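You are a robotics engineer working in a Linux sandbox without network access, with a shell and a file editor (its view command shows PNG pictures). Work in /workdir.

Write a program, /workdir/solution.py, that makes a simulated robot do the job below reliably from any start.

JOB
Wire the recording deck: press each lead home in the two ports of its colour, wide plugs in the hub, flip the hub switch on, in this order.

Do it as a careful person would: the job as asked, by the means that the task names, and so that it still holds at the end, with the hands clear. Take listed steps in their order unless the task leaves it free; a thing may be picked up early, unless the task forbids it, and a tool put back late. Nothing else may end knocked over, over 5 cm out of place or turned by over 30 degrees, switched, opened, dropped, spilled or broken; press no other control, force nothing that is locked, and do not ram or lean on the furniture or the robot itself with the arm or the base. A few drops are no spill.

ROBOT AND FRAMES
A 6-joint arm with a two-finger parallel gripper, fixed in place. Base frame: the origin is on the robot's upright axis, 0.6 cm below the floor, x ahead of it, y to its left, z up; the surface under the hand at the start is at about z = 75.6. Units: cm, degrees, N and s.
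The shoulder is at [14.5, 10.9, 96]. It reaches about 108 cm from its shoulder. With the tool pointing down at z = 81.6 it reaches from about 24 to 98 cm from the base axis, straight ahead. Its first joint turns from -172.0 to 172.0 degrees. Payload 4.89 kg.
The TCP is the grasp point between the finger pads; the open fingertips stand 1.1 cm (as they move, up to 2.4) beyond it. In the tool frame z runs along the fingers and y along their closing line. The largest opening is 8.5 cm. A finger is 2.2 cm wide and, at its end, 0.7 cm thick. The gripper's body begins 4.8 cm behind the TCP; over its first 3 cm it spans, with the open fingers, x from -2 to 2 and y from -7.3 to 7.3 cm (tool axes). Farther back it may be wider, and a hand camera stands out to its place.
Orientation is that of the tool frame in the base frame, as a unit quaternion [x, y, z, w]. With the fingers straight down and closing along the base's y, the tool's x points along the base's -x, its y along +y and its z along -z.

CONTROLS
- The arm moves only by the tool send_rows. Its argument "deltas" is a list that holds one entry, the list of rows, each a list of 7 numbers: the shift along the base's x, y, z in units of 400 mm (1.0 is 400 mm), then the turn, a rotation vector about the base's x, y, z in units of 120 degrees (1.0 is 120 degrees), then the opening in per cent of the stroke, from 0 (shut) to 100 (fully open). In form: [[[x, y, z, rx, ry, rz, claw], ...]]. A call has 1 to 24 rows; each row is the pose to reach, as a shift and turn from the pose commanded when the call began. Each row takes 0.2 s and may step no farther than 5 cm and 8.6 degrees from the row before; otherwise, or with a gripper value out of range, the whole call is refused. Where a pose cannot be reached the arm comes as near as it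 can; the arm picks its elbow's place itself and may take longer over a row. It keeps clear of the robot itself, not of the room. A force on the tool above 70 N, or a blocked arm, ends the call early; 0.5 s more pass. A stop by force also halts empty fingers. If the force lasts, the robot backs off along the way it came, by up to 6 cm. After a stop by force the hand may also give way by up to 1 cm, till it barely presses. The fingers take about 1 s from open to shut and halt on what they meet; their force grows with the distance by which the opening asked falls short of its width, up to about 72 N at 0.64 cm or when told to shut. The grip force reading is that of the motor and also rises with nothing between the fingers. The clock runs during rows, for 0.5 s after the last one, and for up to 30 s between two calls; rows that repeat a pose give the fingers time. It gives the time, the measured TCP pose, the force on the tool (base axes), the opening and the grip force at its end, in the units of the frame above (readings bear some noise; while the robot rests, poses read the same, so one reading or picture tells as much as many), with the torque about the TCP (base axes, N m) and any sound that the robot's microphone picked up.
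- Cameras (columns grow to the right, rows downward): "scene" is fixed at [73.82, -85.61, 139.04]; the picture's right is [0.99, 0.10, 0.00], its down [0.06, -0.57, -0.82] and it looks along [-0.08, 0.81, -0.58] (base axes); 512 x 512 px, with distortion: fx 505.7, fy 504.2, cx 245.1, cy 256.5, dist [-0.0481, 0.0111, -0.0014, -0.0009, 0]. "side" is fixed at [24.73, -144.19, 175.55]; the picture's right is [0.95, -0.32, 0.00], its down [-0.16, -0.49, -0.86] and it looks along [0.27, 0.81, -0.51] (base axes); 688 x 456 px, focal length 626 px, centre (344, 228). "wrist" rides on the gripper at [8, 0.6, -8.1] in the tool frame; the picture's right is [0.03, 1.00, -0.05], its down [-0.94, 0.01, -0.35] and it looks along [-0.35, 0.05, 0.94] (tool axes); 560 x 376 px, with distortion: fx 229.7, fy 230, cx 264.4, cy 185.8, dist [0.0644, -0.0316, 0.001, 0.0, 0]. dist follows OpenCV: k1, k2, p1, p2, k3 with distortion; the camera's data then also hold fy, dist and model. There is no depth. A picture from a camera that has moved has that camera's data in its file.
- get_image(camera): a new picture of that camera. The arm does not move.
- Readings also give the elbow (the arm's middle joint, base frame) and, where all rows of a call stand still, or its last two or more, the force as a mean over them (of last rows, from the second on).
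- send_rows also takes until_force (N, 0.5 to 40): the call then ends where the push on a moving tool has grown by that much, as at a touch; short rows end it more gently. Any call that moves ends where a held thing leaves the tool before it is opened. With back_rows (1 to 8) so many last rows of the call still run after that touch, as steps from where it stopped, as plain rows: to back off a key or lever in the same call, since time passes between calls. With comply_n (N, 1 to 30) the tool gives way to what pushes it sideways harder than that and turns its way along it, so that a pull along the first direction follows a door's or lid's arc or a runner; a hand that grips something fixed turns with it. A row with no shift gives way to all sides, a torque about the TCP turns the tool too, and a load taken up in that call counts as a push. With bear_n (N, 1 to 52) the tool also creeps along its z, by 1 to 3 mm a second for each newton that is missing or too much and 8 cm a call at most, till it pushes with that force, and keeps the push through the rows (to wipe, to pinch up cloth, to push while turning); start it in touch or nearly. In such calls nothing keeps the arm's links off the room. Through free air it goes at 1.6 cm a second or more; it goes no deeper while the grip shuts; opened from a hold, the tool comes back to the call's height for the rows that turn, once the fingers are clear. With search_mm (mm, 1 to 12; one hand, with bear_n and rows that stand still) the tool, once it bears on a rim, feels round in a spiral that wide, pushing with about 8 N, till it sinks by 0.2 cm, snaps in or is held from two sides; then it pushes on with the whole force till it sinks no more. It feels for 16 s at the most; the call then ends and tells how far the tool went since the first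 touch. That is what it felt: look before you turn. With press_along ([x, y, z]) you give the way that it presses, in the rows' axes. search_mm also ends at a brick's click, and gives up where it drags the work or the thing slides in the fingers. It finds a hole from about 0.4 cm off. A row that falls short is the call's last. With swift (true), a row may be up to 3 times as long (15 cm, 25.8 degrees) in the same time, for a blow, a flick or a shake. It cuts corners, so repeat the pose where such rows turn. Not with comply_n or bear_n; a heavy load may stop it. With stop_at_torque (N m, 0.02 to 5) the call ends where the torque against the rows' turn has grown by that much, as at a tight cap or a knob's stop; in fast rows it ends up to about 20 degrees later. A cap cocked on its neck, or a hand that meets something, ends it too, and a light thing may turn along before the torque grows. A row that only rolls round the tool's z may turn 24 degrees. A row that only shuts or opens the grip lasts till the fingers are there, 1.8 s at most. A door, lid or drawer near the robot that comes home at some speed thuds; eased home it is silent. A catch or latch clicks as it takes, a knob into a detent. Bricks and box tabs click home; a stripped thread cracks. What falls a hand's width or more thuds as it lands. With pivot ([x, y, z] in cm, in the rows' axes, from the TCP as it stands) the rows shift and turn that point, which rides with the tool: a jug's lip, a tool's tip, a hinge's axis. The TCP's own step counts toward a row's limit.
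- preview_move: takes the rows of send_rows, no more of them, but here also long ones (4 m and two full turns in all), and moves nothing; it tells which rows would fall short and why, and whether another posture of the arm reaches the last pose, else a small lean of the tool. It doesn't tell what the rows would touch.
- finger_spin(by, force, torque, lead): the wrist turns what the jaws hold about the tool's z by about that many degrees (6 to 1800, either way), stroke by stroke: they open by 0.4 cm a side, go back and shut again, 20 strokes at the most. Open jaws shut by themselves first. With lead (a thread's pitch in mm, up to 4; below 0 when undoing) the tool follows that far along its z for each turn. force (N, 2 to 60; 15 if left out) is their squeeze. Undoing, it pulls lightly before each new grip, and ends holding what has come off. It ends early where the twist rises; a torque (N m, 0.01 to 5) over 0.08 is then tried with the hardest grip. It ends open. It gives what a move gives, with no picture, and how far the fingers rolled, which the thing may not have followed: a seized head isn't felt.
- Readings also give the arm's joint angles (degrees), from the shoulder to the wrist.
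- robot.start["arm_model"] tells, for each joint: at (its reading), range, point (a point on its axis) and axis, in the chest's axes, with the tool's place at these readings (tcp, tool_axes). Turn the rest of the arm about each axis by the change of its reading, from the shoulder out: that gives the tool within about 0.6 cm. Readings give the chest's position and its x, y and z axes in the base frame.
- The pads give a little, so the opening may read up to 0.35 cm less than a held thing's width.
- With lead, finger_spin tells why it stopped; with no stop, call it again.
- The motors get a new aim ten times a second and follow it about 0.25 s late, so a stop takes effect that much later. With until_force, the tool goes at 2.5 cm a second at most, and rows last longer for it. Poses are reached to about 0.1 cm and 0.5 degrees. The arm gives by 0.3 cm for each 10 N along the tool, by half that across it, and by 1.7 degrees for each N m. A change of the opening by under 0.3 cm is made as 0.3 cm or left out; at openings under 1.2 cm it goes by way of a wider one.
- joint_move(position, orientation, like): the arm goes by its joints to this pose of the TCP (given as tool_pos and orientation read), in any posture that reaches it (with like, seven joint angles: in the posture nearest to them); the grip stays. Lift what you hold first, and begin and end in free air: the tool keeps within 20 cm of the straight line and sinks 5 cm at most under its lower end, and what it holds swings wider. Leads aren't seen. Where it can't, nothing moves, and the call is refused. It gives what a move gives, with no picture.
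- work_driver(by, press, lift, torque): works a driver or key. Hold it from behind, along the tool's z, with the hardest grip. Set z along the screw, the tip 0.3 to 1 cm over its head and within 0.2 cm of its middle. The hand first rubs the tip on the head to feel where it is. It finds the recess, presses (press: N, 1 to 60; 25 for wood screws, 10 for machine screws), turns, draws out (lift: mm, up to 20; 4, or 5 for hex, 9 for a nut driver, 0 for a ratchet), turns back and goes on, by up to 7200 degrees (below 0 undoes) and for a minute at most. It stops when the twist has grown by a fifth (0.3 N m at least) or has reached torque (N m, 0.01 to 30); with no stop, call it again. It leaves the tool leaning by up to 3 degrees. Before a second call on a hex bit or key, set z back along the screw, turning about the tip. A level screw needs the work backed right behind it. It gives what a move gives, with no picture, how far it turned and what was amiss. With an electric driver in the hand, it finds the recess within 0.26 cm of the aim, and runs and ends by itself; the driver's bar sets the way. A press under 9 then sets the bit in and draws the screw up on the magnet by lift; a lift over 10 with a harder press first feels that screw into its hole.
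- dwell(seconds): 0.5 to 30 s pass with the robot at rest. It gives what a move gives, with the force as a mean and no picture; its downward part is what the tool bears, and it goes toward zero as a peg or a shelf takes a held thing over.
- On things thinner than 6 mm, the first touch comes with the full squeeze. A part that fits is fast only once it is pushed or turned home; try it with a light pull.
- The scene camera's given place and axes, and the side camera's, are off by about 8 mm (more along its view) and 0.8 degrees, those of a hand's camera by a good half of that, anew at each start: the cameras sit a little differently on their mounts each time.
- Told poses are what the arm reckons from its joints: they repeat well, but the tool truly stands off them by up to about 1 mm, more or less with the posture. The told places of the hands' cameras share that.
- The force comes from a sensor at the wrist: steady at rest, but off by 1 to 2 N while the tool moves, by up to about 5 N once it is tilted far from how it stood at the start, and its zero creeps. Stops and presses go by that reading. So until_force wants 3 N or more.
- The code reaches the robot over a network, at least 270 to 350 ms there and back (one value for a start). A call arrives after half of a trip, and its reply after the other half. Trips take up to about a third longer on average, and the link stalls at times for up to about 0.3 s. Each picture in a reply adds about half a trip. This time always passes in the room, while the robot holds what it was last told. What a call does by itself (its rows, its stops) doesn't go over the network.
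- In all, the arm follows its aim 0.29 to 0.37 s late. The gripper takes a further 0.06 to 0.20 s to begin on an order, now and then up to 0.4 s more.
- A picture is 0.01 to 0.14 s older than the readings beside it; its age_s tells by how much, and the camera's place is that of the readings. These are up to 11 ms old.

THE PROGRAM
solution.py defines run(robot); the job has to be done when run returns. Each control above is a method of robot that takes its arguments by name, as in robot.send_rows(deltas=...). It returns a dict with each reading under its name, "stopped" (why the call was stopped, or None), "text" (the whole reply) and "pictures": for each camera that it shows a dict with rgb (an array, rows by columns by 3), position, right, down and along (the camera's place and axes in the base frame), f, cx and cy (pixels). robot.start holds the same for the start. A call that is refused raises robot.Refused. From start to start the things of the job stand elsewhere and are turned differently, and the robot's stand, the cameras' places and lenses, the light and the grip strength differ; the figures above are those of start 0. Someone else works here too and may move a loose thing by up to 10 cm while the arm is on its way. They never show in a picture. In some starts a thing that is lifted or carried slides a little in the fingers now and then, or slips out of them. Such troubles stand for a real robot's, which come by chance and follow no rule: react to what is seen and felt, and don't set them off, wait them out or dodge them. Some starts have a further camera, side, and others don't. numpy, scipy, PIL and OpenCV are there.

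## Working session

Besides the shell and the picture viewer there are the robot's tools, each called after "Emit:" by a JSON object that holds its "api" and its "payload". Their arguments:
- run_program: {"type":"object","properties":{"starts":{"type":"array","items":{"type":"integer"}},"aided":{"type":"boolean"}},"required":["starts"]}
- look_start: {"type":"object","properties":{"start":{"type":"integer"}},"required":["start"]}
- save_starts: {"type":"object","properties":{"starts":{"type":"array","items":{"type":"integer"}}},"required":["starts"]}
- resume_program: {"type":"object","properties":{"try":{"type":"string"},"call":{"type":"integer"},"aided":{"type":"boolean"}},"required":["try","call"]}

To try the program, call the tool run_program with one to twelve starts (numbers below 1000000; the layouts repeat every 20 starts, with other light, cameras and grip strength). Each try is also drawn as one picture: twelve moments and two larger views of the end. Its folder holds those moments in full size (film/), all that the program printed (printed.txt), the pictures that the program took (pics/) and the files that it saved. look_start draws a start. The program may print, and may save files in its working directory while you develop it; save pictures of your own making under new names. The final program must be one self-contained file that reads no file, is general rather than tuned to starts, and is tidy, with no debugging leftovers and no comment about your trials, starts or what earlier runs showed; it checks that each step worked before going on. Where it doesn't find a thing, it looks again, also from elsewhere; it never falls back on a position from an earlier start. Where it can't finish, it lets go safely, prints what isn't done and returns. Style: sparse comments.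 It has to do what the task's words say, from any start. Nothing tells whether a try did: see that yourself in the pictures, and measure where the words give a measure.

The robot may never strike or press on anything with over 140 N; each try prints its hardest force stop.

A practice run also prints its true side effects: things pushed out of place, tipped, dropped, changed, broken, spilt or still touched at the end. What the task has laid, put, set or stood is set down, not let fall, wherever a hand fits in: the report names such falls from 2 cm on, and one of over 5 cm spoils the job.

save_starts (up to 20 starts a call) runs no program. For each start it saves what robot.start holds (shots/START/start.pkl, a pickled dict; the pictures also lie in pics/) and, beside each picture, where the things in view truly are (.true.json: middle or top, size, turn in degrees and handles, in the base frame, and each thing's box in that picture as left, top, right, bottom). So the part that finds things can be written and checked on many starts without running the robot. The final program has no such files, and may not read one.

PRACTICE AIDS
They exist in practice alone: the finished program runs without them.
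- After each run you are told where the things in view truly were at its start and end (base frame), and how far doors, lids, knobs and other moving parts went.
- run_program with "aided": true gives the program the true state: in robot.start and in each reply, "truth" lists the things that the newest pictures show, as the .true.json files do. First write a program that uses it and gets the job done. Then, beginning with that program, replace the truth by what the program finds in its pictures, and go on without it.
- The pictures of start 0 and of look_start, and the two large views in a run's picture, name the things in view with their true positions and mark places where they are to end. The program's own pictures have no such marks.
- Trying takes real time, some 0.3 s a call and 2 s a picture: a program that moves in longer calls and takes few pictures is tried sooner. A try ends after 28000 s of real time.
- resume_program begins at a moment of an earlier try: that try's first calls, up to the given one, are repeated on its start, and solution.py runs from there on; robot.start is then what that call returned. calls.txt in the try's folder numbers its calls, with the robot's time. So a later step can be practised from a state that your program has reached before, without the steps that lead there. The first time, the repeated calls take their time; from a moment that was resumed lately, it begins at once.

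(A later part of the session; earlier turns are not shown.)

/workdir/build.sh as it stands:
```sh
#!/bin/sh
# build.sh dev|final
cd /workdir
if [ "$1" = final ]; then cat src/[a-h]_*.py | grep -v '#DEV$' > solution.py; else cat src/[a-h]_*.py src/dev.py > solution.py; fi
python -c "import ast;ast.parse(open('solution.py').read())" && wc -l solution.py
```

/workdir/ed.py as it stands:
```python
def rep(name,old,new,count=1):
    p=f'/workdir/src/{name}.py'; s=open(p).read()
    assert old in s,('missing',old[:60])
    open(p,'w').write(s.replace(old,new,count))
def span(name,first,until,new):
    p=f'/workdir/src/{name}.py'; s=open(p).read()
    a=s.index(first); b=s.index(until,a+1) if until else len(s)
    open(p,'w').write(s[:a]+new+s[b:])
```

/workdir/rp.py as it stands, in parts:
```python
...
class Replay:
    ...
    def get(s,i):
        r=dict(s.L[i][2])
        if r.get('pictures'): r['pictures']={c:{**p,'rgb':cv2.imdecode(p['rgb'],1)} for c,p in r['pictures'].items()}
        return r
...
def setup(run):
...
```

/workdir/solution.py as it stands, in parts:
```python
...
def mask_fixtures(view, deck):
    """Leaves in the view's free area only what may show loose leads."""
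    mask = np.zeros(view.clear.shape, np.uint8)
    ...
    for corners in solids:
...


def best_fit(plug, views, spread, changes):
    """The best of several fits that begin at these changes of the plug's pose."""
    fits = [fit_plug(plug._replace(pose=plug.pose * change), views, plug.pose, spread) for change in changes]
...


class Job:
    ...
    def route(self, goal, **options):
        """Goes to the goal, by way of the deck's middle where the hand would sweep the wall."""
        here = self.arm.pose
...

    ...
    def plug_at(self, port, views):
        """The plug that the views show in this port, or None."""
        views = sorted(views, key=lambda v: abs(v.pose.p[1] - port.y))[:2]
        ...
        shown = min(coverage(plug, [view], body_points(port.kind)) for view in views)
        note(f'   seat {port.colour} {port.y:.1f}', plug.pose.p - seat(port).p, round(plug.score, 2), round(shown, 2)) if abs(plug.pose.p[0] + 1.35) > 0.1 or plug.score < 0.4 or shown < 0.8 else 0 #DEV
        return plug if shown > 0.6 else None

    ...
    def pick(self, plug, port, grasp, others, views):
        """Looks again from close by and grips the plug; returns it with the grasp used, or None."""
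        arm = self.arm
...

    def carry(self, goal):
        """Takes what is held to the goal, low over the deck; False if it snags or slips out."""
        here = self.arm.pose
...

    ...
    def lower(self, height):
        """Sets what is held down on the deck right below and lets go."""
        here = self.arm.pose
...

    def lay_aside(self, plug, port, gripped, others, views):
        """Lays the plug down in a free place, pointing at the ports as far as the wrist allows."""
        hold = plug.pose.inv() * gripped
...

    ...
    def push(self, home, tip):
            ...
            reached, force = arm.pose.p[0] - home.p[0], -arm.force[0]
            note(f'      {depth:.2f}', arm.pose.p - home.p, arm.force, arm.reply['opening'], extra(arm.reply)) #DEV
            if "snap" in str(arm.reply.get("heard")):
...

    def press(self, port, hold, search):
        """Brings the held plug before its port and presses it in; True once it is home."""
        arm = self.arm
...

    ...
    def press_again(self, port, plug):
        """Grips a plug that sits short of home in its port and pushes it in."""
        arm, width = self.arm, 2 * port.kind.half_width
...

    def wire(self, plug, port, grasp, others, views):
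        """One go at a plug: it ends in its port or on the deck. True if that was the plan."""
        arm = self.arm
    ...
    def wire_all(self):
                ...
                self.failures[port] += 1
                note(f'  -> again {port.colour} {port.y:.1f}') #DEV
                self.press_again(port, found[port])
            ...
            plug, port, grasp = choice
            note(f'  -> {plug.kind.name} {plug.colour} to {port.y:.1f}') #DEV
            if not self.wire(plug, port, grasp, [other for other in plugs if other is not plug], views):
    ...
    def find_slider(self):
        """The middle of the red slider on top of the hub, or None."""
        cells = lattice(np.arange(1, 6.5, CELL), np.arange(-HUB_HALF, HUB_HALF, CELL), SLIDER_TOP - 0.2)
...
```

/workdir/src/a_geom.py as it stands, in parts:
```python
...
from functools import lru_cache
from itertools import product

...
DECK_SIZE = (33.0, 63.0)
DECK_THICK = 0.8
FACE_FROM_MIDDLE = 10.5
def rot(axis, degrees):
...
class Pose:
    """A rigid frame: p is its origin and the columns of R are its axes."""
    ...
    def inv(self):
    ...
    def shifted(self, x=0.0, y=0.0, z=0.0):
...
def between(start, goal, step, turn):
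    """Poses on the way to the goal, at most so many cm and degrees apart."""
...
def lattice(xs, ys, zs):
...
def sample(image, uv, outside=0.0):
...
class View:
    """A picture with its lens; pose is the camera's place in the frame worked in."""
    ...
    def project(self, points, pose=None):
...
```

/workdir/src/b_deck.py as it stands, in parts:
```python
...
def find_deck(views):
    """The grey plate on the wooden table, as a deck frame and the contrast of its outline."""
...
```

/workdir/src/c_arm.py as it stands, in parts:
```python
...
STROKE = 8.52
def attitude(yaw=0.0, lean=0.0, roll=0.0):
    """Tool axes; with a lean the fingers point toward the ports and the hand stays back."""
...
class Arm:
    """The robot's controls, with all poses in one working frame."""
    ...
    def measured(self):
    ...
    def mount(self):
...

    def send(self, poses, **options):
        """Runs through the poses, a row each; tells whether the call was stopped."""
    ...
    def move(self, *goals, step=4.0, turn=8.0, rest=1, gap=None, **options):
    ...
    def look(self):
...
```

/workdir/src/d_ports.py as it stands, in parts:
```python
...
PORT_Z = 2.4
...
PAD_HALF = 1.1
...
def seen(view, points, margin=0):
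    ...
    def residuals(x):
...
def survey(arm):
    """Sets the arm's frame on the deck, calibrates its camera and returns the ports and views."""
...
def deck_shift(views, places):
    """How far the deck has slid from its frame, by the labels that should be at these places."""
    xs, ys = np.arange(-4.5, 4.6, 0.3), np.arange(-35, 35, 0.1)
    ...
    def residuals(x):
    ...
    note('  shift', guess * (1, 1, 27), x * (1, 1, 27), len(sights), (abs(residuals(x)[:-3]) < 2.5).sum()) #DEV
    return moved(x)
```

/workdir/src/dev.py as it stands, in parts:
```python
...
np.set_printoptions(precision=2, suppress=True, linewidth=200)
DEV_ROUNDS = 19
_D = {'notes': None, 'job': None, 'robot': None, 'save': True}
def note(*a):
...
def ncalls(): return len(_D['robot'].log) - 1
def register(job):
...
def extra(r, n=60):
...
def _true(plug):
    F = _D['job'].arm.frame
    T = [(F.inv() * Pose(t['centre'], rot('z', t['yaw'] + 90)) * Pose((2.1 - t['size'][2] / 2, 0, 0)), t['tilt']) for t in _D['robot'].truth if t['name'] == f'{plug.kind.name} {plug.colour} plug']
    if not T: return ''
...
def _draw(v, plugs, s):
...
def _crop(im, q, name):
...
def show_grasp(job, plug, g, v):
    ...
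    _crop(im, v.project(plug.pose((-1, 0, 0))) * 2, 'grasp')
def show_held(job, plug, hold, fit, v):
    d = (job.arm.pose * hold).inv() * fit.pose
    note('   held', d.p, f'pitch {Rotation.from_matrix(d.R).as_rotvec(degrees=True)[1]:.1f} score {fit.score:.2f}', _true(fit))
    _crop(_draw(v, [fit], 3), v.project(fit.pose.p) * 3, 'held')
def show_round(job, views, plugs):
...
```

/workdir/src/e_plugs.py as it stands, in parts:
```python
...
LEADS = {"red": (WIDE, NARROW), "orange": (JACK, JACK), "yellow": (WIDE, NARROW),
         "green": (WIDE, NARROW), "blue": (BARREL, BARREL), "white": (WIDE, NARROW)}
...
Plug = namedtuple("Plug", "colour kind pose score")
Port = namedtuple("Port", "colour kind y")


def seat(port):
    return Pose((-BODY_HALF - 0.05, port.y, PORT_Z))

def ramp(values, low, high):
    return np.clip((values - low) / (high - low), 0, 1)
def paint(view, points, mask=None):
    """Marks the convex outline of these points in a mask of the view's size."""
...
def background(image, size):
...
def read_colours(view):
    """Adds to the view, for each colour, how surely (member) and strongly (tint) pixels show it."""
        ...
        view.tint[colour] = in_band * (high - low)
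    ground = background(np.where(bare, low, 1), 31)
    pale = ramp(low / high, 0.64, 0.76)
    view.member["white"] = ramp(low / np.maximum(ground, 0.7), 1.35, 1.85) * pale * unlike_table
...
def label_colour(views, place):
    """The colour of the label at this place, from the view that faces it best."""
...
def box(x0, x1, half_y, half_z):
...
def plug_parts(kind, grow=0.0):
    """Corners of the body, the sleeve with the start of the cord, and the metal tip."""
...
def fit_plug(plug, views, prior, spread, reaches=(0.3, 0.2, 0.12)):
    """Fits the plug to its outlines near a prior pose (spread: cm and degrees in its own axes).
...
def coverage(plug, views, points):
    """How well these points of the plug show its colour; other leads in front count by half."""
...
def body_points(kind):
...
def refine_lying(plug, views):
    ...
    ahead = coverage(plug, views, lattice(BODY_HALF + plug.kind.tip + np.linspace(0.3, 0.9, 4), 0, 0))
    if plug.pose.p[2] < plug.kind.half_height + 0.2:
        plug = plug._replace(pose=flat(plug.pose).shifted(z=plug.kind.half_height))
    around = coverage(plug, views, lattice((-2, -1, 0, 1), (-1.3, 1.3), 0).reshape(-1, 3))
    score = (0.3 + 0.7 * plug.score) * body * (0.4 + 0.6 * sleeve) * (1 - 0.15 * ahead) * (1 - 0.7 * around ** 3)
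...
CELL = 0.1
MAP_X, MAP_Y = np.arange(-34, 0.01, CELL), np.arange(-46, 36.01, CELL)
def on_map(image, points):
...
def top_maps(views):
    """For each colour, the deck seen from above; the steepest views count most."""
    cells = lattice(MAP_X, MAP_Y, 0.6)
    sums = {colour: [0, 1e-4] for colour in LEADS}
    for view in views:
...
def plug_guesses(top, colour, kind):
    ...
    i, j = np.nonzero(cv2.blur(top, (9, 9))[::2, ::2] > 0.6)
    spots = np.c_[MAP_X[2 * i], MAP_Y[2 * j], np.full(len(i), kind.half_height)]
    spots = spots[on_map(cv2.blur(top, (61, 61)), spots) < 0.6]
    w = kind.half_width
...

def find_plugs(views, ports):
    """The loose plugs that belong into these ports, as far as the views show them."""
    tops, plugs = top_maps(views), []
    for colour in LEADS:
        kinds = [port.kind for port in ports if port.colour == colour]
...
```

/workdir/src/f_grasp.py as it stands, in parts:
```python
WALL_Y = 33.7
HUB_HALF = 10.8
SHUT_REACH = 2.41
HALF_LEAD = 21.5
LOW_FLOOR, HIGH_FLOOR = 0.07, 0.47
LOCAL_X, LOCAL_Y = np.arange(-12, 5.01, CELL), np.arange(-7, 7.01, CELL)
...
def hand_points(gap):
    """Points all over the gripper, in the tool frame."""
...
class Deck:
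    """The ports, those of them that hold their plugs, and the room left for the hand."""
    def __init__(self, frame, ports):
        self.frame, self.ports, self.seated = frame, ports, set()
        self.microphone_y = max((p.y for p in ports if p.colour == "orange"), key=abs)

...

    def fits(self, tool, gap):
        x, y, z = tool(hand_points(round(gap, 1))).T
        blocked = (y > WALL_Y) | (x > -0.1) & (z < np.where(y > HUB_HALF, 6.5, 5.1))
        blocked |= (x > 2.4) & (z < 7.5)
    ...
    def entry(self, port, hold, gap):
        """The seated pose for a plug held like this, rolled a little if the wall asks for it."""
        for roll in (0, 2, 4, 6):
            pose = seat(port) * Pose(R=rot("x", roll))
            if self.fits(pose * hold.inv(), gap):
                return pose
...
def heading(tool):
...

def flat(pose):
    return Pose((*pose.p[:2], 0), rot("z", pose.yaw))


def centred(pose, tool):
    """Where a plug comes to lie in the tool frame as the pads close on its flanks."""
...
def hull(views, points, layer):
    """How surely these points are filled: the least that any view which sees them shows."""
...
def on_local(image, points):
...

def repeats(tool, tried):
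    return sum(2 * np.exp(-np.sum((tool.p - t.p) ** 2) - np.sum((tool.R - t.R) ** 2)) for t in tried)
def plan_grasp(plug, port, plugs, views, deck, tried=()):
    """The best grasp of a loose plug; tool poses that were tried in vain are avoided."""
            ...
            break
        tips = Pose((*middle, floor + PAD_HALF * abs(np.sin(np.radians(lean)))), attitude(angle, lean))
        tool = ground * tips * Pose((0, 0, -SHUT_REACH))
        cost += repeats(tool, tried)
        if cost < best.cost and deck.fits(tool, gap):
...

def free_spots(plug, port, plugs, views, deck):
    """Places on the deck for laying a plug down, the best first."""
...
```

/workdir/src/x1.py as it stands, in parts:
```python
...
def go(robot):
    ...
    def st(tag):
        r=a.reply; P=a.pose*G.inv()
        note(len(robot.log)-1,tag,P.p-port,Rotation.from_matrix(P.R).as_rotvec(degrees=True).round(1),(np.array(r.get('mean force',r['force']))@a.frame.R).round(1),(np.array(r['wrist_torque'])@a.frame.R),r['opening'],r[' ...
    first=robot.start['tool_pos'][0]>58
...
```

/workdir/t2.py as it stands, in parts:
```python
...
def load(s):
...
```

```bash
cd /workdir && python - <<'E'
from ed import *
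# ---------- perception
rep('e_plugs','''    ground = background(np.where(bare, low, 1), 31)
''','''    window = np.ones((int(3.6 * view.focal[0] / max(view.pose.p[2] - 3, 8)),) * 2, np.uint8)
    ground = np.maximum(background(np.where(bare, low, 1), 31), cv2.morphologyEx(low, cv2.MORPH_OPEN, window))
''')
rep('e_plugs','''    if plug.pose.p[2] < plug.kind.half_height + 0.2:
        plug = plug._replace(pose=flat(plug.pose).shifted(z=plug.kind.half_height))
''','''    level = flat(plug.pose).shifted(z=plug.kind.half_height)
    if plug.pose.p[2] < level.p[2] + 0.2:
        plug = plug._replace(pose=level)
''')
rep('e_plugs','''def find_plugs(views, ports):
    """The loose plugs that belong into these ports, as far as the views show them."""
    tops, plugs = top_maps(views), []
''','''def find_plugs(views, tops, ports):
    """The loose plugs that belong into these ports, as far as the views show them."""
    plugs = []
''')
rep('e_plugs','''    cells = lattice(MAP_X, MAP_Y, 0.6)
''','''    cells = on_ground(lattice(MAP_X, MAP_Y, 0)) + (0, 0, 0.6)
''')
rep('e_plugs','''    spots = np.c_[MAP_X[2 * i], MAP_Y[2 * j], np.full(len(i), kind.half_height)]
''','''    spots = on_ground(lattice(MAP_X, MAP_Y, 0)[2 * i, 2 * j]) + (0, 0, kind.half_height)
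''')
rep('e_plugs','''def ramp(values''','''def on_ground(points):
    """The points of the plate, or of the table beside it, that lie under these."""
    x, y, _ = np.moveaxis(points, -1, 0)
    beside = (abs(y) > DECK_SIZE[1] / 2 + 0.2) | (x < -FACE_FROM_MIDDLE - DECK_SIZE[0] / 2)
    return np.stack([x, y, -DECK_THICK * beside], -1)


def flat(pose):
    return Pose(on_ground(pose.p), rot("z", pose.yaw))


def ramp(values''')
rep('f_grasp','''def flat(pose):
    return Pose((*pose.p[:2], 0), rot("z", pose.yaw))


''','')
open('src/e_plugs.py','a').write('''

def distance_to(places, points):
    return cKDTree(places[:, :2]).query(points[..., :2])[0]


def find_lead(colour, top, plugs):
    """A lead as its top map shows it, or None; thick places stand in for plugs that weren't found."""
    cells = lattice(MAP_X, MAP_Y, 0.3)
    cord = (top > 0.4) & (cv2.blur(top, (45, 45)) < 0.6)
    pieces = ndimage.label(cv2.dilate(np.uint8(cord), np.ones((15, 15))))[0]
    sizes = np.bincount(pieces[cord & (cells[..., 0] > -26)], minlength=1)
    if sizes.max() < 200:
        return None
    cord &= np.isin(pieces, np.flatnonzero(sizes > 0.25 * sizes.max()))
    plugs = [plug for plug in plugs if plug.colour == colour]
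    thickness = cv2.blur(np.float32(cord), (13, 13))
    ends = [plug.pose.p for plug in plugs] or cells[thickness > 0.9 * thickness.max()]
    ys = np.r_[cells[cord & (cells[..., 0] > -16)][:, 1], np.array(ends)[:, 1]]
    return Lead(colour, plugs, np.array(ends), cells[cord][::3], np.percentile(ys, (1, 99)))
''')
rep('e_plugs','''Port = namedtuple("Port", "colour kind y")
''','''Port = namedtuple("Port", "colour kind y")
# A lead's lane is the range of y that it takes up in front of the ports.
Lead = namedtuple("Lead", "colour plugs ends cord lane")
''')

# ---------- grasps
span('f_grasp','def free_spots(',None,'''def plan_pinch(lead, wish, view, deck, tried):
    """A pinch of the cord where the wish costs least: its cost, its place and the tool's pose.

    The place's x points across the cord, to the side where the plugs lie."""
    spot = lead.cord[wish(lead.cord).argmin()]
    origin = spot + (4, 0, 0)
    cells = origin + lattice(LOCAL_X, LOCAL_Y, 0)
    pixels = view.project(cells)
    own, leads = sample(view.member[lead.colour] * view.thin, pixels), sample(view.thin, pixels)
    points = cells[(own > 0.5) & (distance_to(lead.cord, cells) < 1)][:, :2]
    lengthwise, outward = np.linspace(-1.3, 1.3, 14)[:, None, None], np.arange(-16, 17) / 10
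    best = np.inf, None, None
    for point in points[::6]:
        near = points[np.linalg.norm(points - point, axis=1) < 1.2]
        if len(near) < 20:
            continue
        middle = near.mean(0)
        spreads, axes = np.linalg.eigh(np.cov(near.T))
        across = axes[:, 0] * np.sign(axes[:, 0] @ (lead.ends.mean(0)[:2] - middle))
        patch = middle - origin[:2] + lengthwise * axes[:, 1] + outward[:, None] * across
        in_way = on_local(leads - own, patch).sum() + on_local(own, patch)[:, abs(outward) > 0.65].sum()
        cost = wish(middle) + 0.03 * in_way + 2 * ramp(spreads[1], 0.35, 0.15)
        place = Pose((*middle, 0), rot("z", np.degrees(np.arctan2(across[1], across[0]))))
        floor = on_ground(place(box(-1.5, 1.5, PAD_HALF, 0)))[:, 2].max() + LOW_FLOOR
        for side, lean in product((90, -90), (0, 20, 35)):
            tool = place * hand_at((0, 0), floor, side, lean)
            total = cost + lean / 40 + 0.2 * (side < 0) + repeats(tool, tried)
            if total < best[0] and deck.fits(tool, PINCH_GAP):
                best = total, place, tool
    return best
''')
rep('f_grasp','HALF_LEAD = 21.5\n','PINCH_GAP = 1.5\n')
rep('f_grasp','''        tips = Pose((*middle, floor + PAD_HALF * abs(np.sin(np.radians(lean)))), attitude(angle, lean))
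        tool = ground * tips * Pose((0, 0, -SHUT_REACH))
''','''        tool = ground * hand_at(middle, floor, angle, lean)
''')
rep('f_grasp','def repeats(','''def hand_at(middle, floor, angle, lean):
    """The tool's pose with the lowest edge of its fingertips at the height of the floor."""
    tips = Pose((*middle, floor + PAD_HALF * abs(np.sin(np.radians(lean)))), attitude(angle, lean))
    return tips * Pose((0, 0, -SHUT_REACH))


def repeats(''')
rep('f_grasp','''    def fits(self, tool, gap):
        x, y, z = tool(hand_points(round(gap, 1))).T
        blocked = (y > WALL_Y) |''','''    def fits(self, tool, gap, wall=WALL_Y):
        x, y, z = tool(hand_points(round(gap, 1))).T
        blocked = (y > min(wall, self.wall_felt)) |''')
rep('f_grasp','''        for roll in (0, 2, 4, 6):
            pose = seat(port) * Pose(R=rot("x", roll))
            if self.fits(pose * hold.inv(), gap):''','''        for roll in range(8 if self.wall_felt < np.inf else 1):
            pose = seat(port) * Pose(R=rot("x", roll))
            if self.fits(pose * hold.inv(), gap, WALL_Y + 0.5):''')
rep('f_grasp','''        self.microphone_y =''','''        self.wall_felt = np.inf
        self.microphone_y =''')
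rep('f_grasp','''    def fits(self''','''    def span(self, colour):
        return np.sort([port.y for port in self.ports if port.colour == colour])

    def begun(self, colour):
        return any(port.colour == colour for port in self.seated)

    def fits(self''')

open('src/f_plan.py','w').write('''

BERTHS = np.linspace(-27, 27, 11)
HALF_LANE = 4.6
LOOP_LENGTH = 17.3


def shared(one, two):
    """How far ranges overlap; below zero, the gap between them."""
    return np.minimum(one[..., 1], two[..., 1]) - np.maximum(one[..., 0], two[..., 0])


def remote(lane, span):
    return ramp(shared(lane, span), -11, -15)


def stacking(lanes, levels):
    """How much the lead of each column lies on top of the lead of each row."""
    return (levels > levels[:, None]) * ramp(shared(lanes[:, None], lanes), 0.5, 3)


def plan_work(leads, levels, efforts, deck):
    """The next lead, with the berth to lay it in, or with None if it is to be wired.

    A seated cord traps what lies under it, so leads are moved until they can be wired in an
    order in which each lies on top and comes to lie over no loose one."""
    count = len(leads)
    spans = np.array([deck.span(lead.colour) for lead in leads])
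    begun = np.array([deck.begun(lead.colour) for lead in leads])
    ranks = np.array(list(permutations(range(count))))
    precedes = (ranks[:, :, None] < ranks[:, None]).reshape(len(ranks), -1).astype(float)
    encloses = shared(spans[:, None], spans) >= np.ptp(spans, axis=1)
    berths = BERTHS[:, None] + (-HALF_LANE, HALF_LANE)
    crossed = sum((0.4 * ramp(shared(berths, deck.span(port.colour)), 0, 3) for port in deck.seated), 0 * BERTHS)

    def weigh(spent, step, lanes, levels):
        stack = stacking(lanes, levels)
        buries = ramp(shared(spans[:, None] + (-2, 2), lanes), 0.3, 3.5)
        orders = precedes @ (3 * buries + 3 * stack + 0.1 * encloses + 4 * begun).ravel()
        fetching = np.maximum(remote(lanes, spans), 0.8 * stack.max(0)).sum() + 0.3 * stack.sum()
        step = step or (leads[ranks[orders.argmin()].argmin()], None)
        return spent + orders.min() + fetching, spent, step, lanes, levels

    best = weigh(0, None, np.array([lead.lane for lead in leads]), levels)
    plans = [best]
    for depth in range(4):
        longer = []
        for _, spent, step, lanes, levels in plans:
            costs = spent + efforts + 9 * begun + 3 * stacking(lanes, levels).sum(1)
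            for k, b in product(np.flatnonzero(costs < best[0]), range(len(BERTHS))):
                moved = np.arange(count) == k
                longer.append(weigh(costs[k] + crossed[b], step if depth else (leads[k], BERTHS[b]),
                                    np.where(moved[:, None], berths[b], lanes),
                                    np.where(moved, levels.max() + 1, levels)))
        plans = sorted(longer, key=lambda plan: plan[0])[:50]
        best = min([best] + plans, key=lambda plan: plan[0])
    note('  plan', round(best[0], 1), ' '.join(f'{l.colour[0].upper()}[{l.lane[0]:.0f},{l.lane[1]:.0f}]{len(l.plugs)}' + (f'>{q.mean():.0f}' if q[0] != l.lane[0] else '') for l, q in zip(leads, best[3]))) #DEV
    return best[2]


def loop_place(colour, middle, leeway, tops):
    """Where the bend of a lead is best laid so that it and its plugs rest on the bare deck."""
    others = np.clip(sum(top for other, top in tops.items() if other != colour), 0, 1)
    crowd = cv2.blur(others, (37, 45))
    places = lattice(np.arange(-25.5, -22.4, 0.5), np.arange(BERTHS[0], BERTHS[-1], 0.5), 0).reshape(-1, 3)
    cost = ((places[:, 1] - middle) / leeway) ** 2 + 0.1 * abs(places[:, 0] + 25)
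    cost += 6 * on_map(cv2.blur(others, (27, 33)), places)
    cost += sum(6 * on_map(crowd, places + (LOOP_LENGTH, y, 0)) for y in (-3.7, 3.7))
    return places[cost.argmin()]


def free_spots(colour, start, leads, tops, deck):
    """Places for laying down the end of a lead that lies at start, the best first, with their costs."""
    spots = lattice(np.arange(-14, -5.4, 0.75), np.arange(-27, 24.1, 0.75), 0).reshape(-1, 3)
    others = np.clip(sum(tops.values()) - 0.7 * tops[colour], 0, 1)
    way = distance_to(start[None], spots)
    cost = 14 * on_map(cv2.blur(others, (50, 55)), spots) + 0.08 * way + 1.5 * ramp(way, 4, 2)
    cost += 0.05 * abs(spots[:, 0] + 8) + 0.03 * np.maximum(-shared(spots[:, (1, 1)], deck.span(colour)), 0)
    for lead in leads:
        if lead.colour != colour:
            cost += ramp(shared(spots[:, (1, 1)], lead.lane), -3, 0)
            continue
        for mate in (plug.pose.p for plug in lead.plugs if np.linalg.norm(plug.pose.p - start) > 0.9):
            cost += 2 * ramp(distance_to(mate[None], spots), 6.5, 3)
            cost += 1.5 * ((spots[:, 1] - mate[1]) * (start[1] - mate[1]) < 0)
    order = np.argsort(cost)
    return spots[order], cost[order]
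''')
rep('a_geom','from itertools import product','from itertools import permutations, product')
rep('c_arm','''    def send(self''','''    def heard(self, sound):
        return sound in str(self.reply.get("heard"))

    def send(self''')
rep('d_ports','''    return moved(x)
''','''    return moved(x), np.sum(abs(residuals(x)[:-3]) < 2.5)
''')
rep('d_ports','''"""How far the deck has slid from its frame, by the labels that should be at these places."""''','''"""How far the deck has slid from its frame, and how many sightings of its labels agree."""''')
E
cat > src/g_job.py <<'E'


CARRY_Z = 4.4
CARRY_X = -8.0
TRAVEL_Z = 10.5
HANGING_Z = 27.5
TURNING_Y = 19.0
PROBE_FORCE, PRESS_FORCE = 8.0, 32.0
STIFFNESS = 30.0
SLIDER_TOP = 7.0
ROUNDS = 50
OVERVIEW = [(-15, y, 22) for y in (-28, -10, 8, 24)]
WIDE_SEARCH = [(-23, y, 24) for y in (24, 8, -9, -26, -38)] + [(-8, y, 22) for y in (-34, -17, 0, 16)]
LAYING_PATH = [(0, 22), (0.14, 20.5), (0.37, 18), (0.65, 14), (0.88, 7), (1, 1.2)]


def mask_fixtures(view, deck):
    """Leaves in the view's free area only what may show loose leads."""
    mask = np.zeros(view.clear.shape, np.uint8)
    solids = [lattice((0.05, 7), (y, y + 4), (0, 7)).reshape(-1, 3) for y in range(-32, 32, 4)]
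    solids += [seat(port)(part) for port in deck.seated for part in plug_parts(port.kind, 0.15)[:2]]
    for corners in solids:
        if ((corners - view.pose.p) @ view.pose.R[:, 2]).min() > 1:
            paint(view, corners, mask)
    view.free = view.clear * (1 - mask)
    return view


def best_fit(plug, views, spread, changes):
    """The best of several fits that begin at these changes of the plug's pose."""
    fits = [fit_plug(plug._replace(pose=plug.pose * change), views, plug.pose, spread) for change in changes]
    fits = [fit._replace(score=fit.score * coverage(fit, views, body_points(fit.kind)) ** 0.5) for fit in fits]
    return max(fits, key=lambda fit: fit.score - 0.15 * np.linalg.norm(fit.pose.p - plug.pose.p))


class Hand:
    """The moves that the job is made of."""

    def __init__(self, arm, deck):
        self.arm, self.deck = arm, deck

    def route(self, goal, **options):
        """Goes to the goal, by way of the deck's middle where the hand would sweep the wall."""
        here = self.arm.pose
        if all(self.deck.fits(pose, 2, WALL_Y + 0.5) for pose in between(here, goal, 2, 8)):
            return self.arm.move(goal, **options)
        inward = [pose.shifted(y=min(TURNING_Y - pose.p[1], 0)) for pose in (here, goal)]
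        return self.arm.move(*inward, goal, **options)

    def rise(self):
        """Takes the empty hand up; if a cord holds it back, it goes down again and opens wider."""
        here = self.arm.pose
        for gap in (None, 3, 6) if here.p[2] < TRAVEL_Z - 1 else ():
            if gap:
                self.arm.move(here.shifted(z=0.5), step=0.5, rest=4, gap=gap, until_force=6)
            if not self.arm.move(here.shifted(z=TRAVEL_Z - here.p[2]), step=1, rest=0, until_force=8):
                break
            note('   rise stopped', self.arm.force, extra(self.arm.reply)) #DEV

    def look_from(self, stations):
        self.rise()
        if abs(stations[0][1] - self.arm.pose.p[1]) > abs(stations[-1][1] - self.arm.pose.p[1]):
            stations = stations[::-1]
        views, axes = [], attitude(0, 3 + np.degrees(np.arcsin(self.arm.mount.R[0, 2])))
        for station in stations:
            self.route(Pose(station - axes @ self.arm.mount.p, axes), step=4.9, rest=2, gap=STROKE)
            views.append(self.arm.look())
        return views

    def grip(self, tool, gap, leeway):
        """Comes down round something and shuts the fingers, unless they land too high."""
        arm = self.arm
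        self.route(tool.shifted(z=5.5), gap=gap, rest=0 if arm.gap < 5 else 3)
        if not arm.move(tool.shifted(z=1.2), step=0.5, rest=0, until_force=6):
            arm.move(tool, step=0.25, until_force=5)
        note('   landed', arm.pose.p - tool.p, extra(arm.reply)) #DEV
        if arm.pose.p[2] - tool.p[2] > leeway:
            return False
        arm.move(gap=0, rest=3)
        note('   shut', arm.reply['opening'], arm.reply['gripper_force'], extra(arm.reply)) #DEV
        if arm.reply["opening"] < 0.08:
            self.release()
            return False
        return True

    def carry(self, goal):
        """Takes what is held to the goal, low over the deck; False if it snags or slips out."""
        here = self.arm.pose
        lifted = here.shifted(x=min(CARRY_X + 2 - here.p[0], 0), z=max(goal.p[2] - here.p[2], 0))
        stopped = (self.arm.move(lifted, step=0.5, rest=0, until_force=9)
                   or self.route(goal, step=2, rest=2, until_force=9))
        note('   carried', self.arm.force, self.arm.reply['opening'], extra(self.arm.reply)) #DEV
        return not stopped

    def release(self):
        self.arm.move(gap=max(self.arm.reply["opening"] + 0.7, 1.3), rest=3)

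    def lower(self, height):
        """Sets what is held down on the deck right below and lets go."""
        here = self.arm.pose
        self.arm.move(here.shifted(z=height - here.p[2]), step=0.4, until_force=5)
        self.release()

    def lay_loop(self, lead, place, goal):
        """Lifts a lead by the bend held at this place and lays it at the goal, plugs first."""
        arm, gripped = self.arm, self.arm.pose
        hold = place.inv() * gripped
        top = gripped.shifted(*(lead.ends.mean(0) - place.p)[:2] / 2, HANGING_Z)
        top.p[1] = min(top.p[1], max(gripped.p[1], TURNING_Y))
        if arm.move(top, step=2, rest=0, until_force=7) and np.linalg.norm(arm.force) > 3:
            note('   snagged', arm.pose.p, arm.force, extra(arm.reply)) #DEV
            arm.move(gripped.shifted(z=2), step=1)
        else:
            note('   up', arm.reply['opening'], arm.force, extra(arm.reply)) #DEV
            while goal[1] > 0 and not self.deck.fits(Pose(goal) * hold, PINCH_GAP):
                goal = goal - (0, 0.5, 0)
            arm.move(top, step=1.5, rest=0)
            self.route(Pose((-4.5, goal[1], HANGING_Z)) * hold, step=2.2, rest=4)
            arm.move(*(Pose((-4.5 + share * (goal[0] + 4.5), goal[1], z)) * hold for share, z in LAYING_PATH),
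                     step=1.3, rest=0)
        self.lower(gripped.p[2] + 0.1)

    def roll_over(self, plug):
        """Rolls a plug that lies on its side by a quarter turn, under the shut fingertips."""
        side = -np.sign(plug.pose.p[1] * plug.pose.R[1, 1])
        above = flat(plug.pose) * hand_at((0, -0.3 * side), 2.4, 180 * (abs(plug.pose.yaw) > 120), 0)
        self.arm.move(self.arm.pose.shifted(z=2.5), above, step=0.5, rest=0)
        self.arm.move(gap=0, rest=3)
        self.arm.move(above.shifted(z=2 * plug.kind.half_width - 2.6), step=0.2, until_force=4)
        self.arm.move((self.arm.frame.inv() * self.arm.aim).shifted(*1.7 * side * plug.pose.R[:2, 1]), step=0.2)
        note('   rolled', self.arm.force) #DEV

    def tap(self, home):
        """Where the deck slides under a steady push, a brisk one lets its own mass hold it."""
        arm = self.arm
        for stroke in (2.0, 3.2, 4.4):
            touch = home.shifted(x=arm.pose.p[0] - home.p[0] + min(arm.force[0], 0) / 42)
            arm.move(touch.shifted(x=-0.2), step=0.3)
            arm.send([touch.shifted(x=share * stroke, z=-0.35) for share in (1, 0.45, 0.45)])
            note(f'      tap {stroke}', arm.pose.p - home.p, arm.force, arm.reply['opening'], extra(arm.reply)) #DEV
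            if arm.heard("snap"):
                return True
        return False

    def push(self, home, tip, limit=PRESS_FORCE):
        """Pushes step by step, and harder only once the tip is in; True when the plug snaps home."""
        arm, last = self.arm, 0
        depth = max(arm.pose.p[0] - home.p[0] + 0.1, 0.15 - tip)
        for _ in range(14):
            stopped = arm.move(home.shifted(x=depth), step=0.2, rest=2)
            reached, force = arm.pose.p[0] - home.p[0], -arm.force[0]
            note(f'      {depth:.2f}', arm.pose.p - home.p, arm.force, arm.reply['opening'], extra(arm.reply)) #DEV
            if arm.heard("snap"):
                return True
            if stopped or force > limit - 2 or reached > 0.8 or (force > PROBE_FORCE and reached < 0.22 - tip):
                break
            if reached > 0.03 and 7 < force < min(last + 3, 22):
                return self.tap(home)
            depth, last = depth + min((limit - force) / STIFFNESS, 0.35), force
        return False

    def press(self, port, hold, search, limit):
        """Brings the held plug before its port and presses it in; True once it is home."""
        arm, deck, width = self.arm, self.deck, 2 * port.kind.half_width
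        for _ in range(3):
            entry = deck.entry(port, hold, width)
            if not entry:
                return False
            home = entry * hold.inv()
            before = home.shifted(x=-port.kind.tip - 0.4)
            above = before.shifted(x=-0.3, z=max(arm.pose.p[2] - before.p[2], 0))
            if not arm.move(above, before, step=0.5, until_force=5):
                break
            note('   blocked', arm.pose.p - before.p, arm.force, extra(arm.reply)) #DEV
            flank = arm.pose(hand_points(round(width, 1)))[:, 1].max()
            if flank > WALL_Y - 1.5 and arm.pose.p[1] < before.p[1] - 0.05:
                deck.wall_felt = flank - 0.2
        else:
            return False
        if search:
            arm.move(rest=3, bear_n=9, search_mm=6, press_along=arm.frame.R[:, 0].tolist())
            arm.aim = arm.measured()
            note('   search', arm.pose.p - home.p, arm.force, arm.reply['opening'], extra(arm.reply, 100)) #DEV
            if arm.heard("snap"):
                return True
            home = home.shifted(0, *(arm.pose.p - home.p)[1:])
        return self.push(home, port.kind.tip, limit)

    def let_sit(self, port):
        self.arm.move(self.arm.pose)
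        self.release()
        self.deck.seated.add(port)

    def press_again(self, port, plug):
        """Grips a plug that sits short of home in its port and pushes it in."""
        width = 2 * port.kind.half_width
        hold = hand_at((-0.45, 0), -0.45, 0, 8).inv()
        self.deck.seated.discard(port)
        home = (self.deck.entry(port, hold, width) or seat(port)) * hold.inv()
        if self.grip(home.shifted(x=plug.pose.p[0] - seat(port).p[0]), width + 0.8, 0.3):
            self.push(home, port.kind.tip)
        self.let_sit(port)


class Job(Hand):
    """Looks the deck over, does one step, and so on, until every plug is seen in its port."""

    def __init__(self, arm, deck):
        super().__init__(arm, deck)
        self.setbacks, self.shifts, self.repressed, self.levels = Counter(), Counter(), Counter(), Counter()
        self.tried = []
        self.views, self.tops, self.plugs, self.leads = [], {}, [], []

    def follow_deck(self, views):
        """Keeps the frame on the deck, which may slide; False if its labels aren't found."""
        shift, agreeing = deck_shift(views, lattice(0, [port.y for port in self.deck.ports], PORT_Z))
        if agreeing >= 5:
            self.deck.frame = self.arm.frame = self.arm.frame * shift
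        for view in views:
            read_colours(self.arm.place(view))
        return agreeing >= 5

    def plug_at(self, port, views):
        """The plug that the views show in this port, or None."""
        body = body_points(port.kind)
        views = sorted(views, key=lambda v: abs(v.pose.p[1] - port.y) - 30 * seen(v, seat(port)(body)).mean())[:2]
        plug = best_fit(Plug(port.colour, port.kind, seat(port), 0), views, (0.6, 0.08, 0.05, 2, 2, 2),
                        [Pose((x, 0, 0)) for x in (0, -0.5, -1)])
        shown = [coverage(plug, [view], body) for view in views]
        note(f'   seat {port.colour} {port.y:.1f}', plug.pose.p - seat(port).p, round(plug.score, 2), np.array(shown)) if abs(plug.pose.p[0] + 1.35) > 0.14 or plug.score < 0.35 or max(shown) < 0.8 or min(shown) < 0.45 else 0 #DEV
        return plug if max(shown) > 0.55 and min(shown) > 0.3 else None

    def check_seats(self, views):
        """Forgets plugs that have left their ports and presses in one that is short; True if none is."""
        found = {port: plug for port in self.deck.seated if (plug := self.plug_at(port, views))}
        self.deck.seated = set(found)
        for port, plug in found.items():
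            if plug.pose.p[0] < seat(port).p[0] - 0.18 and plug.score > 0.4 and self.repressed[port] < 2:
                note(f'  -> again {port.colour} {port.y:.1f}') #DEV
                self.repressed[port] += 1
                self.press_again(port, plug)
                return False
        return True

    def read_leads(self, views):
        """Finds the leads that aren't wired yet; True if all of them are in sight."""
        self.views = [mask_fixtures(view, self.deck) for view in views]
        self.tops = top_maps(self.views)
        self.plugs = find_plugs(self.views, self.tops, self.deck.vacant)
        colours = sorted({port.colour for port in self.deck.vacant})
        self.leads = [lead for c in colours if (lead := find_lead(c, self.tops[c], self.plugs))]
        return len(self.leads) == len(colours)

    def grasp_for(self, plug, port, close=(), seen_as=None):
        others = [other for other in self.plugs if other is not plug]
        return plan_grasp(seen_as or plug, port, others, [*close, *self.views], self.deck, self.tried)

    def options(self, lead):
        """The lead's loose plugs, each with its port and grasp, the best to begin with first."""
        ports = sorted((port for port in self.deck.vacant if port.colour == lead.colour), key=lambda p: p.y)
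        options = []
        for plug in sorted(lead.plugs, key=lambda plug: plug.pose.p[1]):
            port = next(port for port in ports if port.kind == plug.kind)
            ports.remove(port)
            grasp = self.grasp_for(plug, port)
            cost = grasp.cost + 0.01 * abs(plug.pose.p[1] - port.y) + 0.5 * self.setbacks[port]
            if not grasp.firm:
                cost += 0.5 * free_spots(plug.colour, plug.pose.p, self.leads, self.tops, self.deck)[1][0]
            for mate in (other for other in lead.plugs if other is not plug):
                apart = abs(mate.pose.p[1] - port.y)
                cost += grasp.firm * (2.5 * ramp(apart, 3.5, 1.5) + 0.12 * max(apart - 18, 0))
            note(f'   {plug.kind.name}', plug.pose.p, f'{plug.pose.yaw:.0f} score {plug.score:.2f} grasp {grasp.cost:.1f} cost {cost:.1f}') #DEV
            if grasp.cost < 6:
                options.append((cost, plug, port, grasp))
        return [option[1:] for option in sorted(options, key=lambda option: option[0])]

    def pick(self, plug, port, grasp):
        """Looks again from close by and grips the plug; returns it with the grasp used, or None."""
        arm = self.arm
        self.route(grasp.tool.shifted(z=TRAVEL_Z - grasp.tool.p[2]), gap=4.5, rest=0)
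        arm.move(grasp.tool.shifted(z=5.5), step=2, rest=2)
        close = mask_fixtures(read_colours(arm.look()), self.deck)
        again = best_fit(plug, [close], (0.4, 0.4, 0.03, 1, 1, 12), [Pose()])
        note('   close', (plug.pose.inv() * again.pose).p, round(again.pose.yaw - plug.pose.yaw), round(again.score, 2)) #DEV
        if again.score < 0.2:
            return None
        grasp = self.grasp_for(plug, port, [close], again)
        if not grasp.tool:
            return None
        show_grasp(self, again, grasp, close) #DEV
        return (again, grasp) if self.grip(grasp.tool, grasp.gap + 0.05, 0.45 if grasp.on_body else 0.25) else None

    def lay_aside(self, plug, gripped):
        """Lays the plug down in a free place, pointing at the ports as far as the wrist allows."""
        hold = plug.pose.inv() * gripped
        level = plug.pose.p[2] - on_ground(plug.pose.p)[2]
        spots = free_spots(plug.colour, plug.pose.p, self.leads, self.tops, self.deck)[0]
        for spot, share in product(spots, (1, 0.7, 0.4, 0)):
            turn = -share * plug.pose.yaw
            tool = Pose((*spot[:2], level), rot("z", turn) @ plug.pose.R) * hold
            if abs(heading(gripped) + turn) < 175 and self.deck.fits(tool, 2.4):
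                note('   aside', spot[:2], share) #DEV
                self.carry(tool.shifted(z=CARRY_Z - 1))
                break
        self.lower(gripped.p[2] + 0.05)

    def held(self, plug, hold):
        """The plug's pose in the tool frame, corrected if a new picture shows that it has slid."""
        view = read_colours(self.arm.look())
        plug = plug._replace(pose=self.arm.pose * hold)
        changes = [Pose((x, 0, 0), rot("y", pitch)) for x in (0, -0.6, 0.6) for pitch in (0, -15, 15)]
        kept = best_fit(plug, [view], (0.08, 0.05, 0.03, 1, 1.5, 2), [Pose()])
        slid = best_fit(plug, [view], (0.3, 0.05, 0.06, 1, 5, 2), changes)
        fit = slid if slid.score > max(kept.score + 0.05, 0.4) else kept
        show_held(self, kept, hold, slid, view) #DEV
        return centred(fit.pose, self.arm.pose)

    def wire(self, plug, port, grasp):
        """One go at a plug: it ends in its port or on the deck. True if that was the plan."""
        arm = self.arm
        picked = self.pick(plug, port, grasp)
        if not picked:
            return False
        (plug, grasp), gripped = picked, arm.pose
        misfit = (arm.reply["opening"] - 2 * plug.kind.half_width) / (0.06 + 0.015 * self.setbacks[port])
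        if grasp.firm and misfit < -1:
            self.release()
            self.roll_over(plug)
            return False
        if not grasp.firm or misfit > 1:
            self.lay_aside(plug, gripped)
            return not grasp.firm
        hold = centred(plug.pose, gripped)
        waiting = Pose((CARRY_X, min(port.y, 25), CARRY_Z)) * hold.inv()
        if not self.carry(waiting) or arm.reply["opening"] < 0.8:
            self.lower(gripped.p[2])
            return False
        for search in (False, True):
            hold = self.held(plug, hold)
            pressed = self.press(port, hold, search, PRESS_FORCE + 10 * min(self.setbacks[port], 2))
            if pressed or arm.move(arm.pose.shifted(x=-2.5), step=0.4, rest=0, until_force=11):
                self.let_sit(port)
                return pressed
            arm.move(waiting, step=1, rest=2)
        self.lay_aside(plug, gripped)
        return False

    def pinch(self, lead, wish):
        """Grips the cord near where the wish costs least; returns that place, or None."""
        x, y, _ = lead.cord[wish(lead.cord).argmin()]
        close = read_colours(self.look_from([(min(x, -11), min(y, 24), 19)])[0])
        cost, place, tool = plan_pinch(lead, wish, close, self.deck, self.tried)
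        note(f'   pinch {cost:.1f}', np.array([x, y]), *((place.p, round(place.yaw), round(heading(tool))) if tool else ())) #DEV
        if cost > 4:
            return None
        show_pinch(tool, close) #DEV
        self.tried.append(tool)
        return place if self.grip(tool, PINCH_GAP, 0.3) else None

    def relocate(self, lead, middle, leeway):
        """Moves a whole lead, by the bend of its loop, to about this y."""
        reach = distance_to(lead.ends, lead.cord)
        bend = reach[reach < LOOP_LENGTH + 3].max()
        goal = loop_place(lead.colour, middle, leeway, self.tops)
        note(f'  -> move {lead.colour}', goal[:2]) #DEV
        self.shifts[lead.colour] += 1
        place = self.pinch(lead, lambda points: 0.6 * abs(distance_to(lead.ends, points) - bend))
        if place:
            self.lay_loop(lead, place, goal)
        return bool(place)

    def tug(self, lead):
        """Draws an end that can't be made out or reached into the open, by its cord."""
        note(f'  -> tug {lead.colour}') #DEV
        place = self.pinch(lead, lambda points: 0.2 * abs(distance_to(lead.ends, points) - 5))
        if place:
            gripped = self.arm.pose
            end = lead.ends[distance_to(place.p[None], lead.ends).argmin()]
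            for spot in free_spots(lead.colour, end, self.leads, self.tops, self.deck)[0]:
                tool = gripped.shifted(*(spot - end)[:2])
                if self.deck.fits(tool, PINCH_GAP):
                    self.carry(tool.shifted(z=CARRY_Z))
                    break
            self.lower(gripped.p[2] + 0.05)
        return bool(place)

    def advance(self, lead, piled):
        """Does the next step toward wiring this lead; True if it went as planned."""
        options, span = self.options(lead), self.deck.span(lead.colour)
        easy = sum(grasp.cost < 1 for _, _, grasp in options) == 2
        if not self.deck.begun(lead.colour) and self.shifts[lead.colour] < 3 + self.setbacks[lead.colour] / 2:
            if remote(lead.lane, span) > 0.5 or (piled and not easy):
                return self.relocate(lead, span.mean(), 8)
        if not options:
            return self.tug(lead)
        plug, port, grasp = options[0]
        note(f'  -> {plug.kind.name} {plug.colour} to {port.y:.1f}') #DEV
        if self.wire(plug, port, grasp):
            return True
        self.setbacks[port] += 1
        self.tried.append(grasp.tool)
        return False

    def step(self):
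        leads = self.leads
        levels = np.array([self.levels[lead.colour] for lead in leads])
        efforts = np.array([1 + 0.5 * self.shifts[lead.colour] + (lead.cord[:, 1].max() > 28) for lead in leads])
        lead, berth = plan_work(leads, levels, efforts, self.deck)
        if berth is None:
            stack = stacking(np.array([other.lane for other in leads]), levels)
            done = self.advance(lead, stack[:, [other is lead for other in leads]].max() > 0.5)
        else:
            done = self.relocate(lead, berth, 2.5)
        if done:
            self.levels[lead.colour] = max(self.levels.values(), default=0) + 1
        else:
            note('   FAILED') #DEV
            self.setbacks[lead.colour] += 1

    def wire_all(self):
        for _ in range(ROUNDS):
            views = self.look_from(OVERVIEW)
            note(f'round {_} call {ncalls()} t {self.arm.reply["time"]:.0f} seated {len(self.deck.seated)}') #DEV
            self.follow_deck(views)
            keep_state(self) #DEV
            if not self.check_seats(views):
                continue
            in_sight = self.read_leads(views)
            show_round(self, views, self.plugs) #DEV
            if not self.deck.vacant:
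                return True
            if _ >= DEV_ROUNDS: return False #DEV
            if not in_sight:
                self.read_leads(views + [read_colours(view) for view in self.look_from(WIDE_SEARCH)])
            if not self.leads:
                break
            self.step()
        return False

    def find_slider(self):
        """The middle of the red slider on top of the hub, or None."""
        cells = lattice(np.arange(1, 6.5, CELL), np.arange(-HUB_HALF, HUB_HALF, CELL), SLIDER_TOP - 0.2)
        views = []
        for stations in ([(-3, y, 23) for y in (0, -12)], [(-6, y, 26) for y in (-6, 6)]):
            views += [read_colours(view) for view in self.look_from(stations)]
            blobs, count = ndimage.label(hull(views, cells, lambda v: v.member["red"]) > 0.5)
            sizes = np.bincount(blobs.ravel())[1:]
            if count and sizes.max() > 50:
                note('  slider', cells[blobs == sizes.argmax() + 1].mean(0), sizes) #DEV
                return cells[blobs == sizes.argmax() + 1].mean(0)
        return None

    def switch_on(self):
        arm = self.arm
        first = slider = self.find_slider()
        for force in (12, 25, 40):
            if slider is None:
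                break
            beside = Pose((slider[0], slider[1] + 2.2, SLIDER_TOP - 1.2 + SHUT_REACH), attitude())
            arm.move(beside.shifted(z=4), gap=0, rest=5)
            arm.move(beside, step=0.5, until_force=5)
            arm.move(beside.shifted(y=first[1] - slider[1] - 5.5), step=0.2, until_force=force)
            note('  pushed', arm.pose.p - beside.p, arm.force, extra(arm.reply)) #DEV
            arm.move(arm.pose.shifted(y=0.6))
            slider = self.find_slider()
            if slider is not None and first[1] - slider[1] > 2:
                return True
        return False


def read_ports(arm):
    places, views, _ = survey(arm)
    middle = Pose((0, places[3:9, 1].mean(), 0))
    arm.frame = arm.frame * middle
    views = [read_colours(arm.place(view)) for view in views]
    ports = []
    for place in middle.inv()(places):
        colour = label_colour(views, place)
        ports.append(Port(colour, LEADS[colour][int(abs(place[1]) > HUB_HALF)], place[1]))
    return ports


def run(robot):
    arm = Arm(robot)
    arm.frame, _ = find_deck([View(robot.start["pictures"][c]) for c in ("scene", "wrist")])
    ports = read_ports(arm)
    job = Job(arm, Deck(arm.frame, ports))
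    register(job) #DEV
    if job.wire_all():
        print("all seated; switch", job.switch_on())
    job.rise()
E
python - <<'E'
from ed import *
rep('dev','DEV_ROUNDS = 19','DEV_ROUNDS = 22')
rep('dev',"score {fit.score:.2f}', _true(fit))","score {fit.score:.2f} kept {plug.score:.2f}', _true(fit))")
rep('dev','def show_held(','''def show_pinch(tool, v):
    im = _draw(v, [], 2)
    for s in (1, -1):
        c = tool([(x, s * (PINCH_GAP / 2 + y), SHUT_REACH) for x, y in ((-1.1, 0), (1.1, 0), (1.1, .72), (-1.1, .72))])
        cv2.polylines(im, [np.round(v.project(c) * 2).astype(np.int32)], True, (0, 255, 255))
    _crop(im, v.project(tool((0, 0, SHUT_REACH))) * 2, 'grasp')
def keep_state(job):
    a, d = job.arm, job.deck
    _D.setdefault('frames', []).append((ncalls(), a.frame.p, a.frame.R, [k for k, p in enumerate(d.ports) if p in d.seated]))
    _D.setdefault('levels', {})[ncalls()] = dict(job.levels), dict(job.shifts)
    if _D['save']: _pk.dump({'fix': (a.mount_fix.p, a.mount_fix.R), 'told': (a.told_mount.p, a.told_mount.R), 'ports': [(p.colour, p.y) for p in d.ports], 'frames': _D['frames'], 'levels': _D['levels']}, open('cal.pkl', 'wb'))
def show_held(''')
E
./build.sh dev
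cat > t10.py <<'E'
from rp import *
class Dry(Job):
    def relocate(s,lead,m,l): print('  RELOCATE',lead.colour,m,loop_place(lead.colour,m,l,s.tops)); return True
    def wire(s,*a): return True
    def tug(s,l): print('  TUG',l.colour); return True
for run in sys.argv[1:]:
    run,k=run.split(':'); print(run,k)
    R,arm,deck,view,rounds=setup(run); c=rounds[int(k)]
    j=Dry(arm,deck); V=[view(i) for i in range(c-6,c+1,2)]; t0=time.time()
    C=pickle.load(open(f'runs/{run}/cal.pkl','rb'))
    if 'levels' in C: j.levels,j.shifts=map(Counter,C['levels'][c])
    j.follow_deck(V); t1=time.time(); j.read_leads(V); t2=time.time(); j.step(); print('  t',np.diff([t0,t1,t2,time.time()]))
E
python t10.py 012_start0:0 012_start1:0 007_start{2,3,5,6,8,10}:0 | grep -v shift
```

```text
1675 solution.py
012_start0 0
  plan 5.2 B[11,15]2>-27 G[-29,-24]2>5 O[-18,-10]2 R[-13,0]2 W[1,8]2>-27 Y[23,35]2
  RELOCATE green 21.6 [-25.5  20.5   0. ]
  t [1.87 0.97 0.44]
012_start1 0
  plan 4.3 B[8,17]2>-27 G[-29,-13]2>22 O[-19,-11]2 R[-8,-2]2 W[-2,8]2>-27 Y[25,31]2
  RELOCATE green 21.6 [-25.5  21.    0. ]
  t [1.78 0.95 0.42]
007_start2 0
  plan 5.2 B[8,20]2>-27 G[-30,-20]2>11 O[-22,-13]2 R[-11,3]2 W[2,7]2>-27 Y[20,29]2
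  RELOCATE green 27.0 [-25.   26.5   0. ]
  t [1.74 1.09 0.39]
007_start3 0
  plan 5.2 B[10,21]2>-27 G[-31,-20]2>5 O[-20,-10]2 R[-8,-2]2 W[2,6]2>-27 Y[19,35]2
  RELOCATE green 27.0 [-22.5  26.5   0. ]
  t [1.72 1.14 0.4 ]
007_start5 0
  plan 5.2 B[11,21]2>-27 G[-31,-21]2>5 O[-18,-11]2 R[-9,0]2 W[-0,15]2>-27 Y[22,28]2
  RELOCATE green 27.0 [-25.5  24.5   0. ]
  t [1.74 1.13 0.42]
007_start6 0
  plan 5.2 B[15,21]2>-27 G[-29,-23]2>5 O[-20,-10]2 R[-12,-0]2 W[4,14]2>-27 Y[20,29]2
  RELOCATE green 27.0 [-25.   26.5   0. ]
  t [1.69 1.09 0.43]
007_start8 0
  plan 5.3 B[12,20]2>-27 G[-34,-19]2>11 O[-18,-13]2 R[-11,4]2 W[2,12]2>-27 Y[17,27]2
  RELOCATE green 27.0 [-22.5  25.5   0. ]
  t [1.71 1.06 0.4 ]
007_start10 0
  plan 5.2 B[8,22]2>-27 G[-39,-23]2>5 O[-21,-9]2 R[-11,-2]2 W[-1,4]2>-27 Y[22,30]2
  RELOCATE green 27.0 [-25.5  26.5   0. ]
  t [1.85 1.15 0.42]
```

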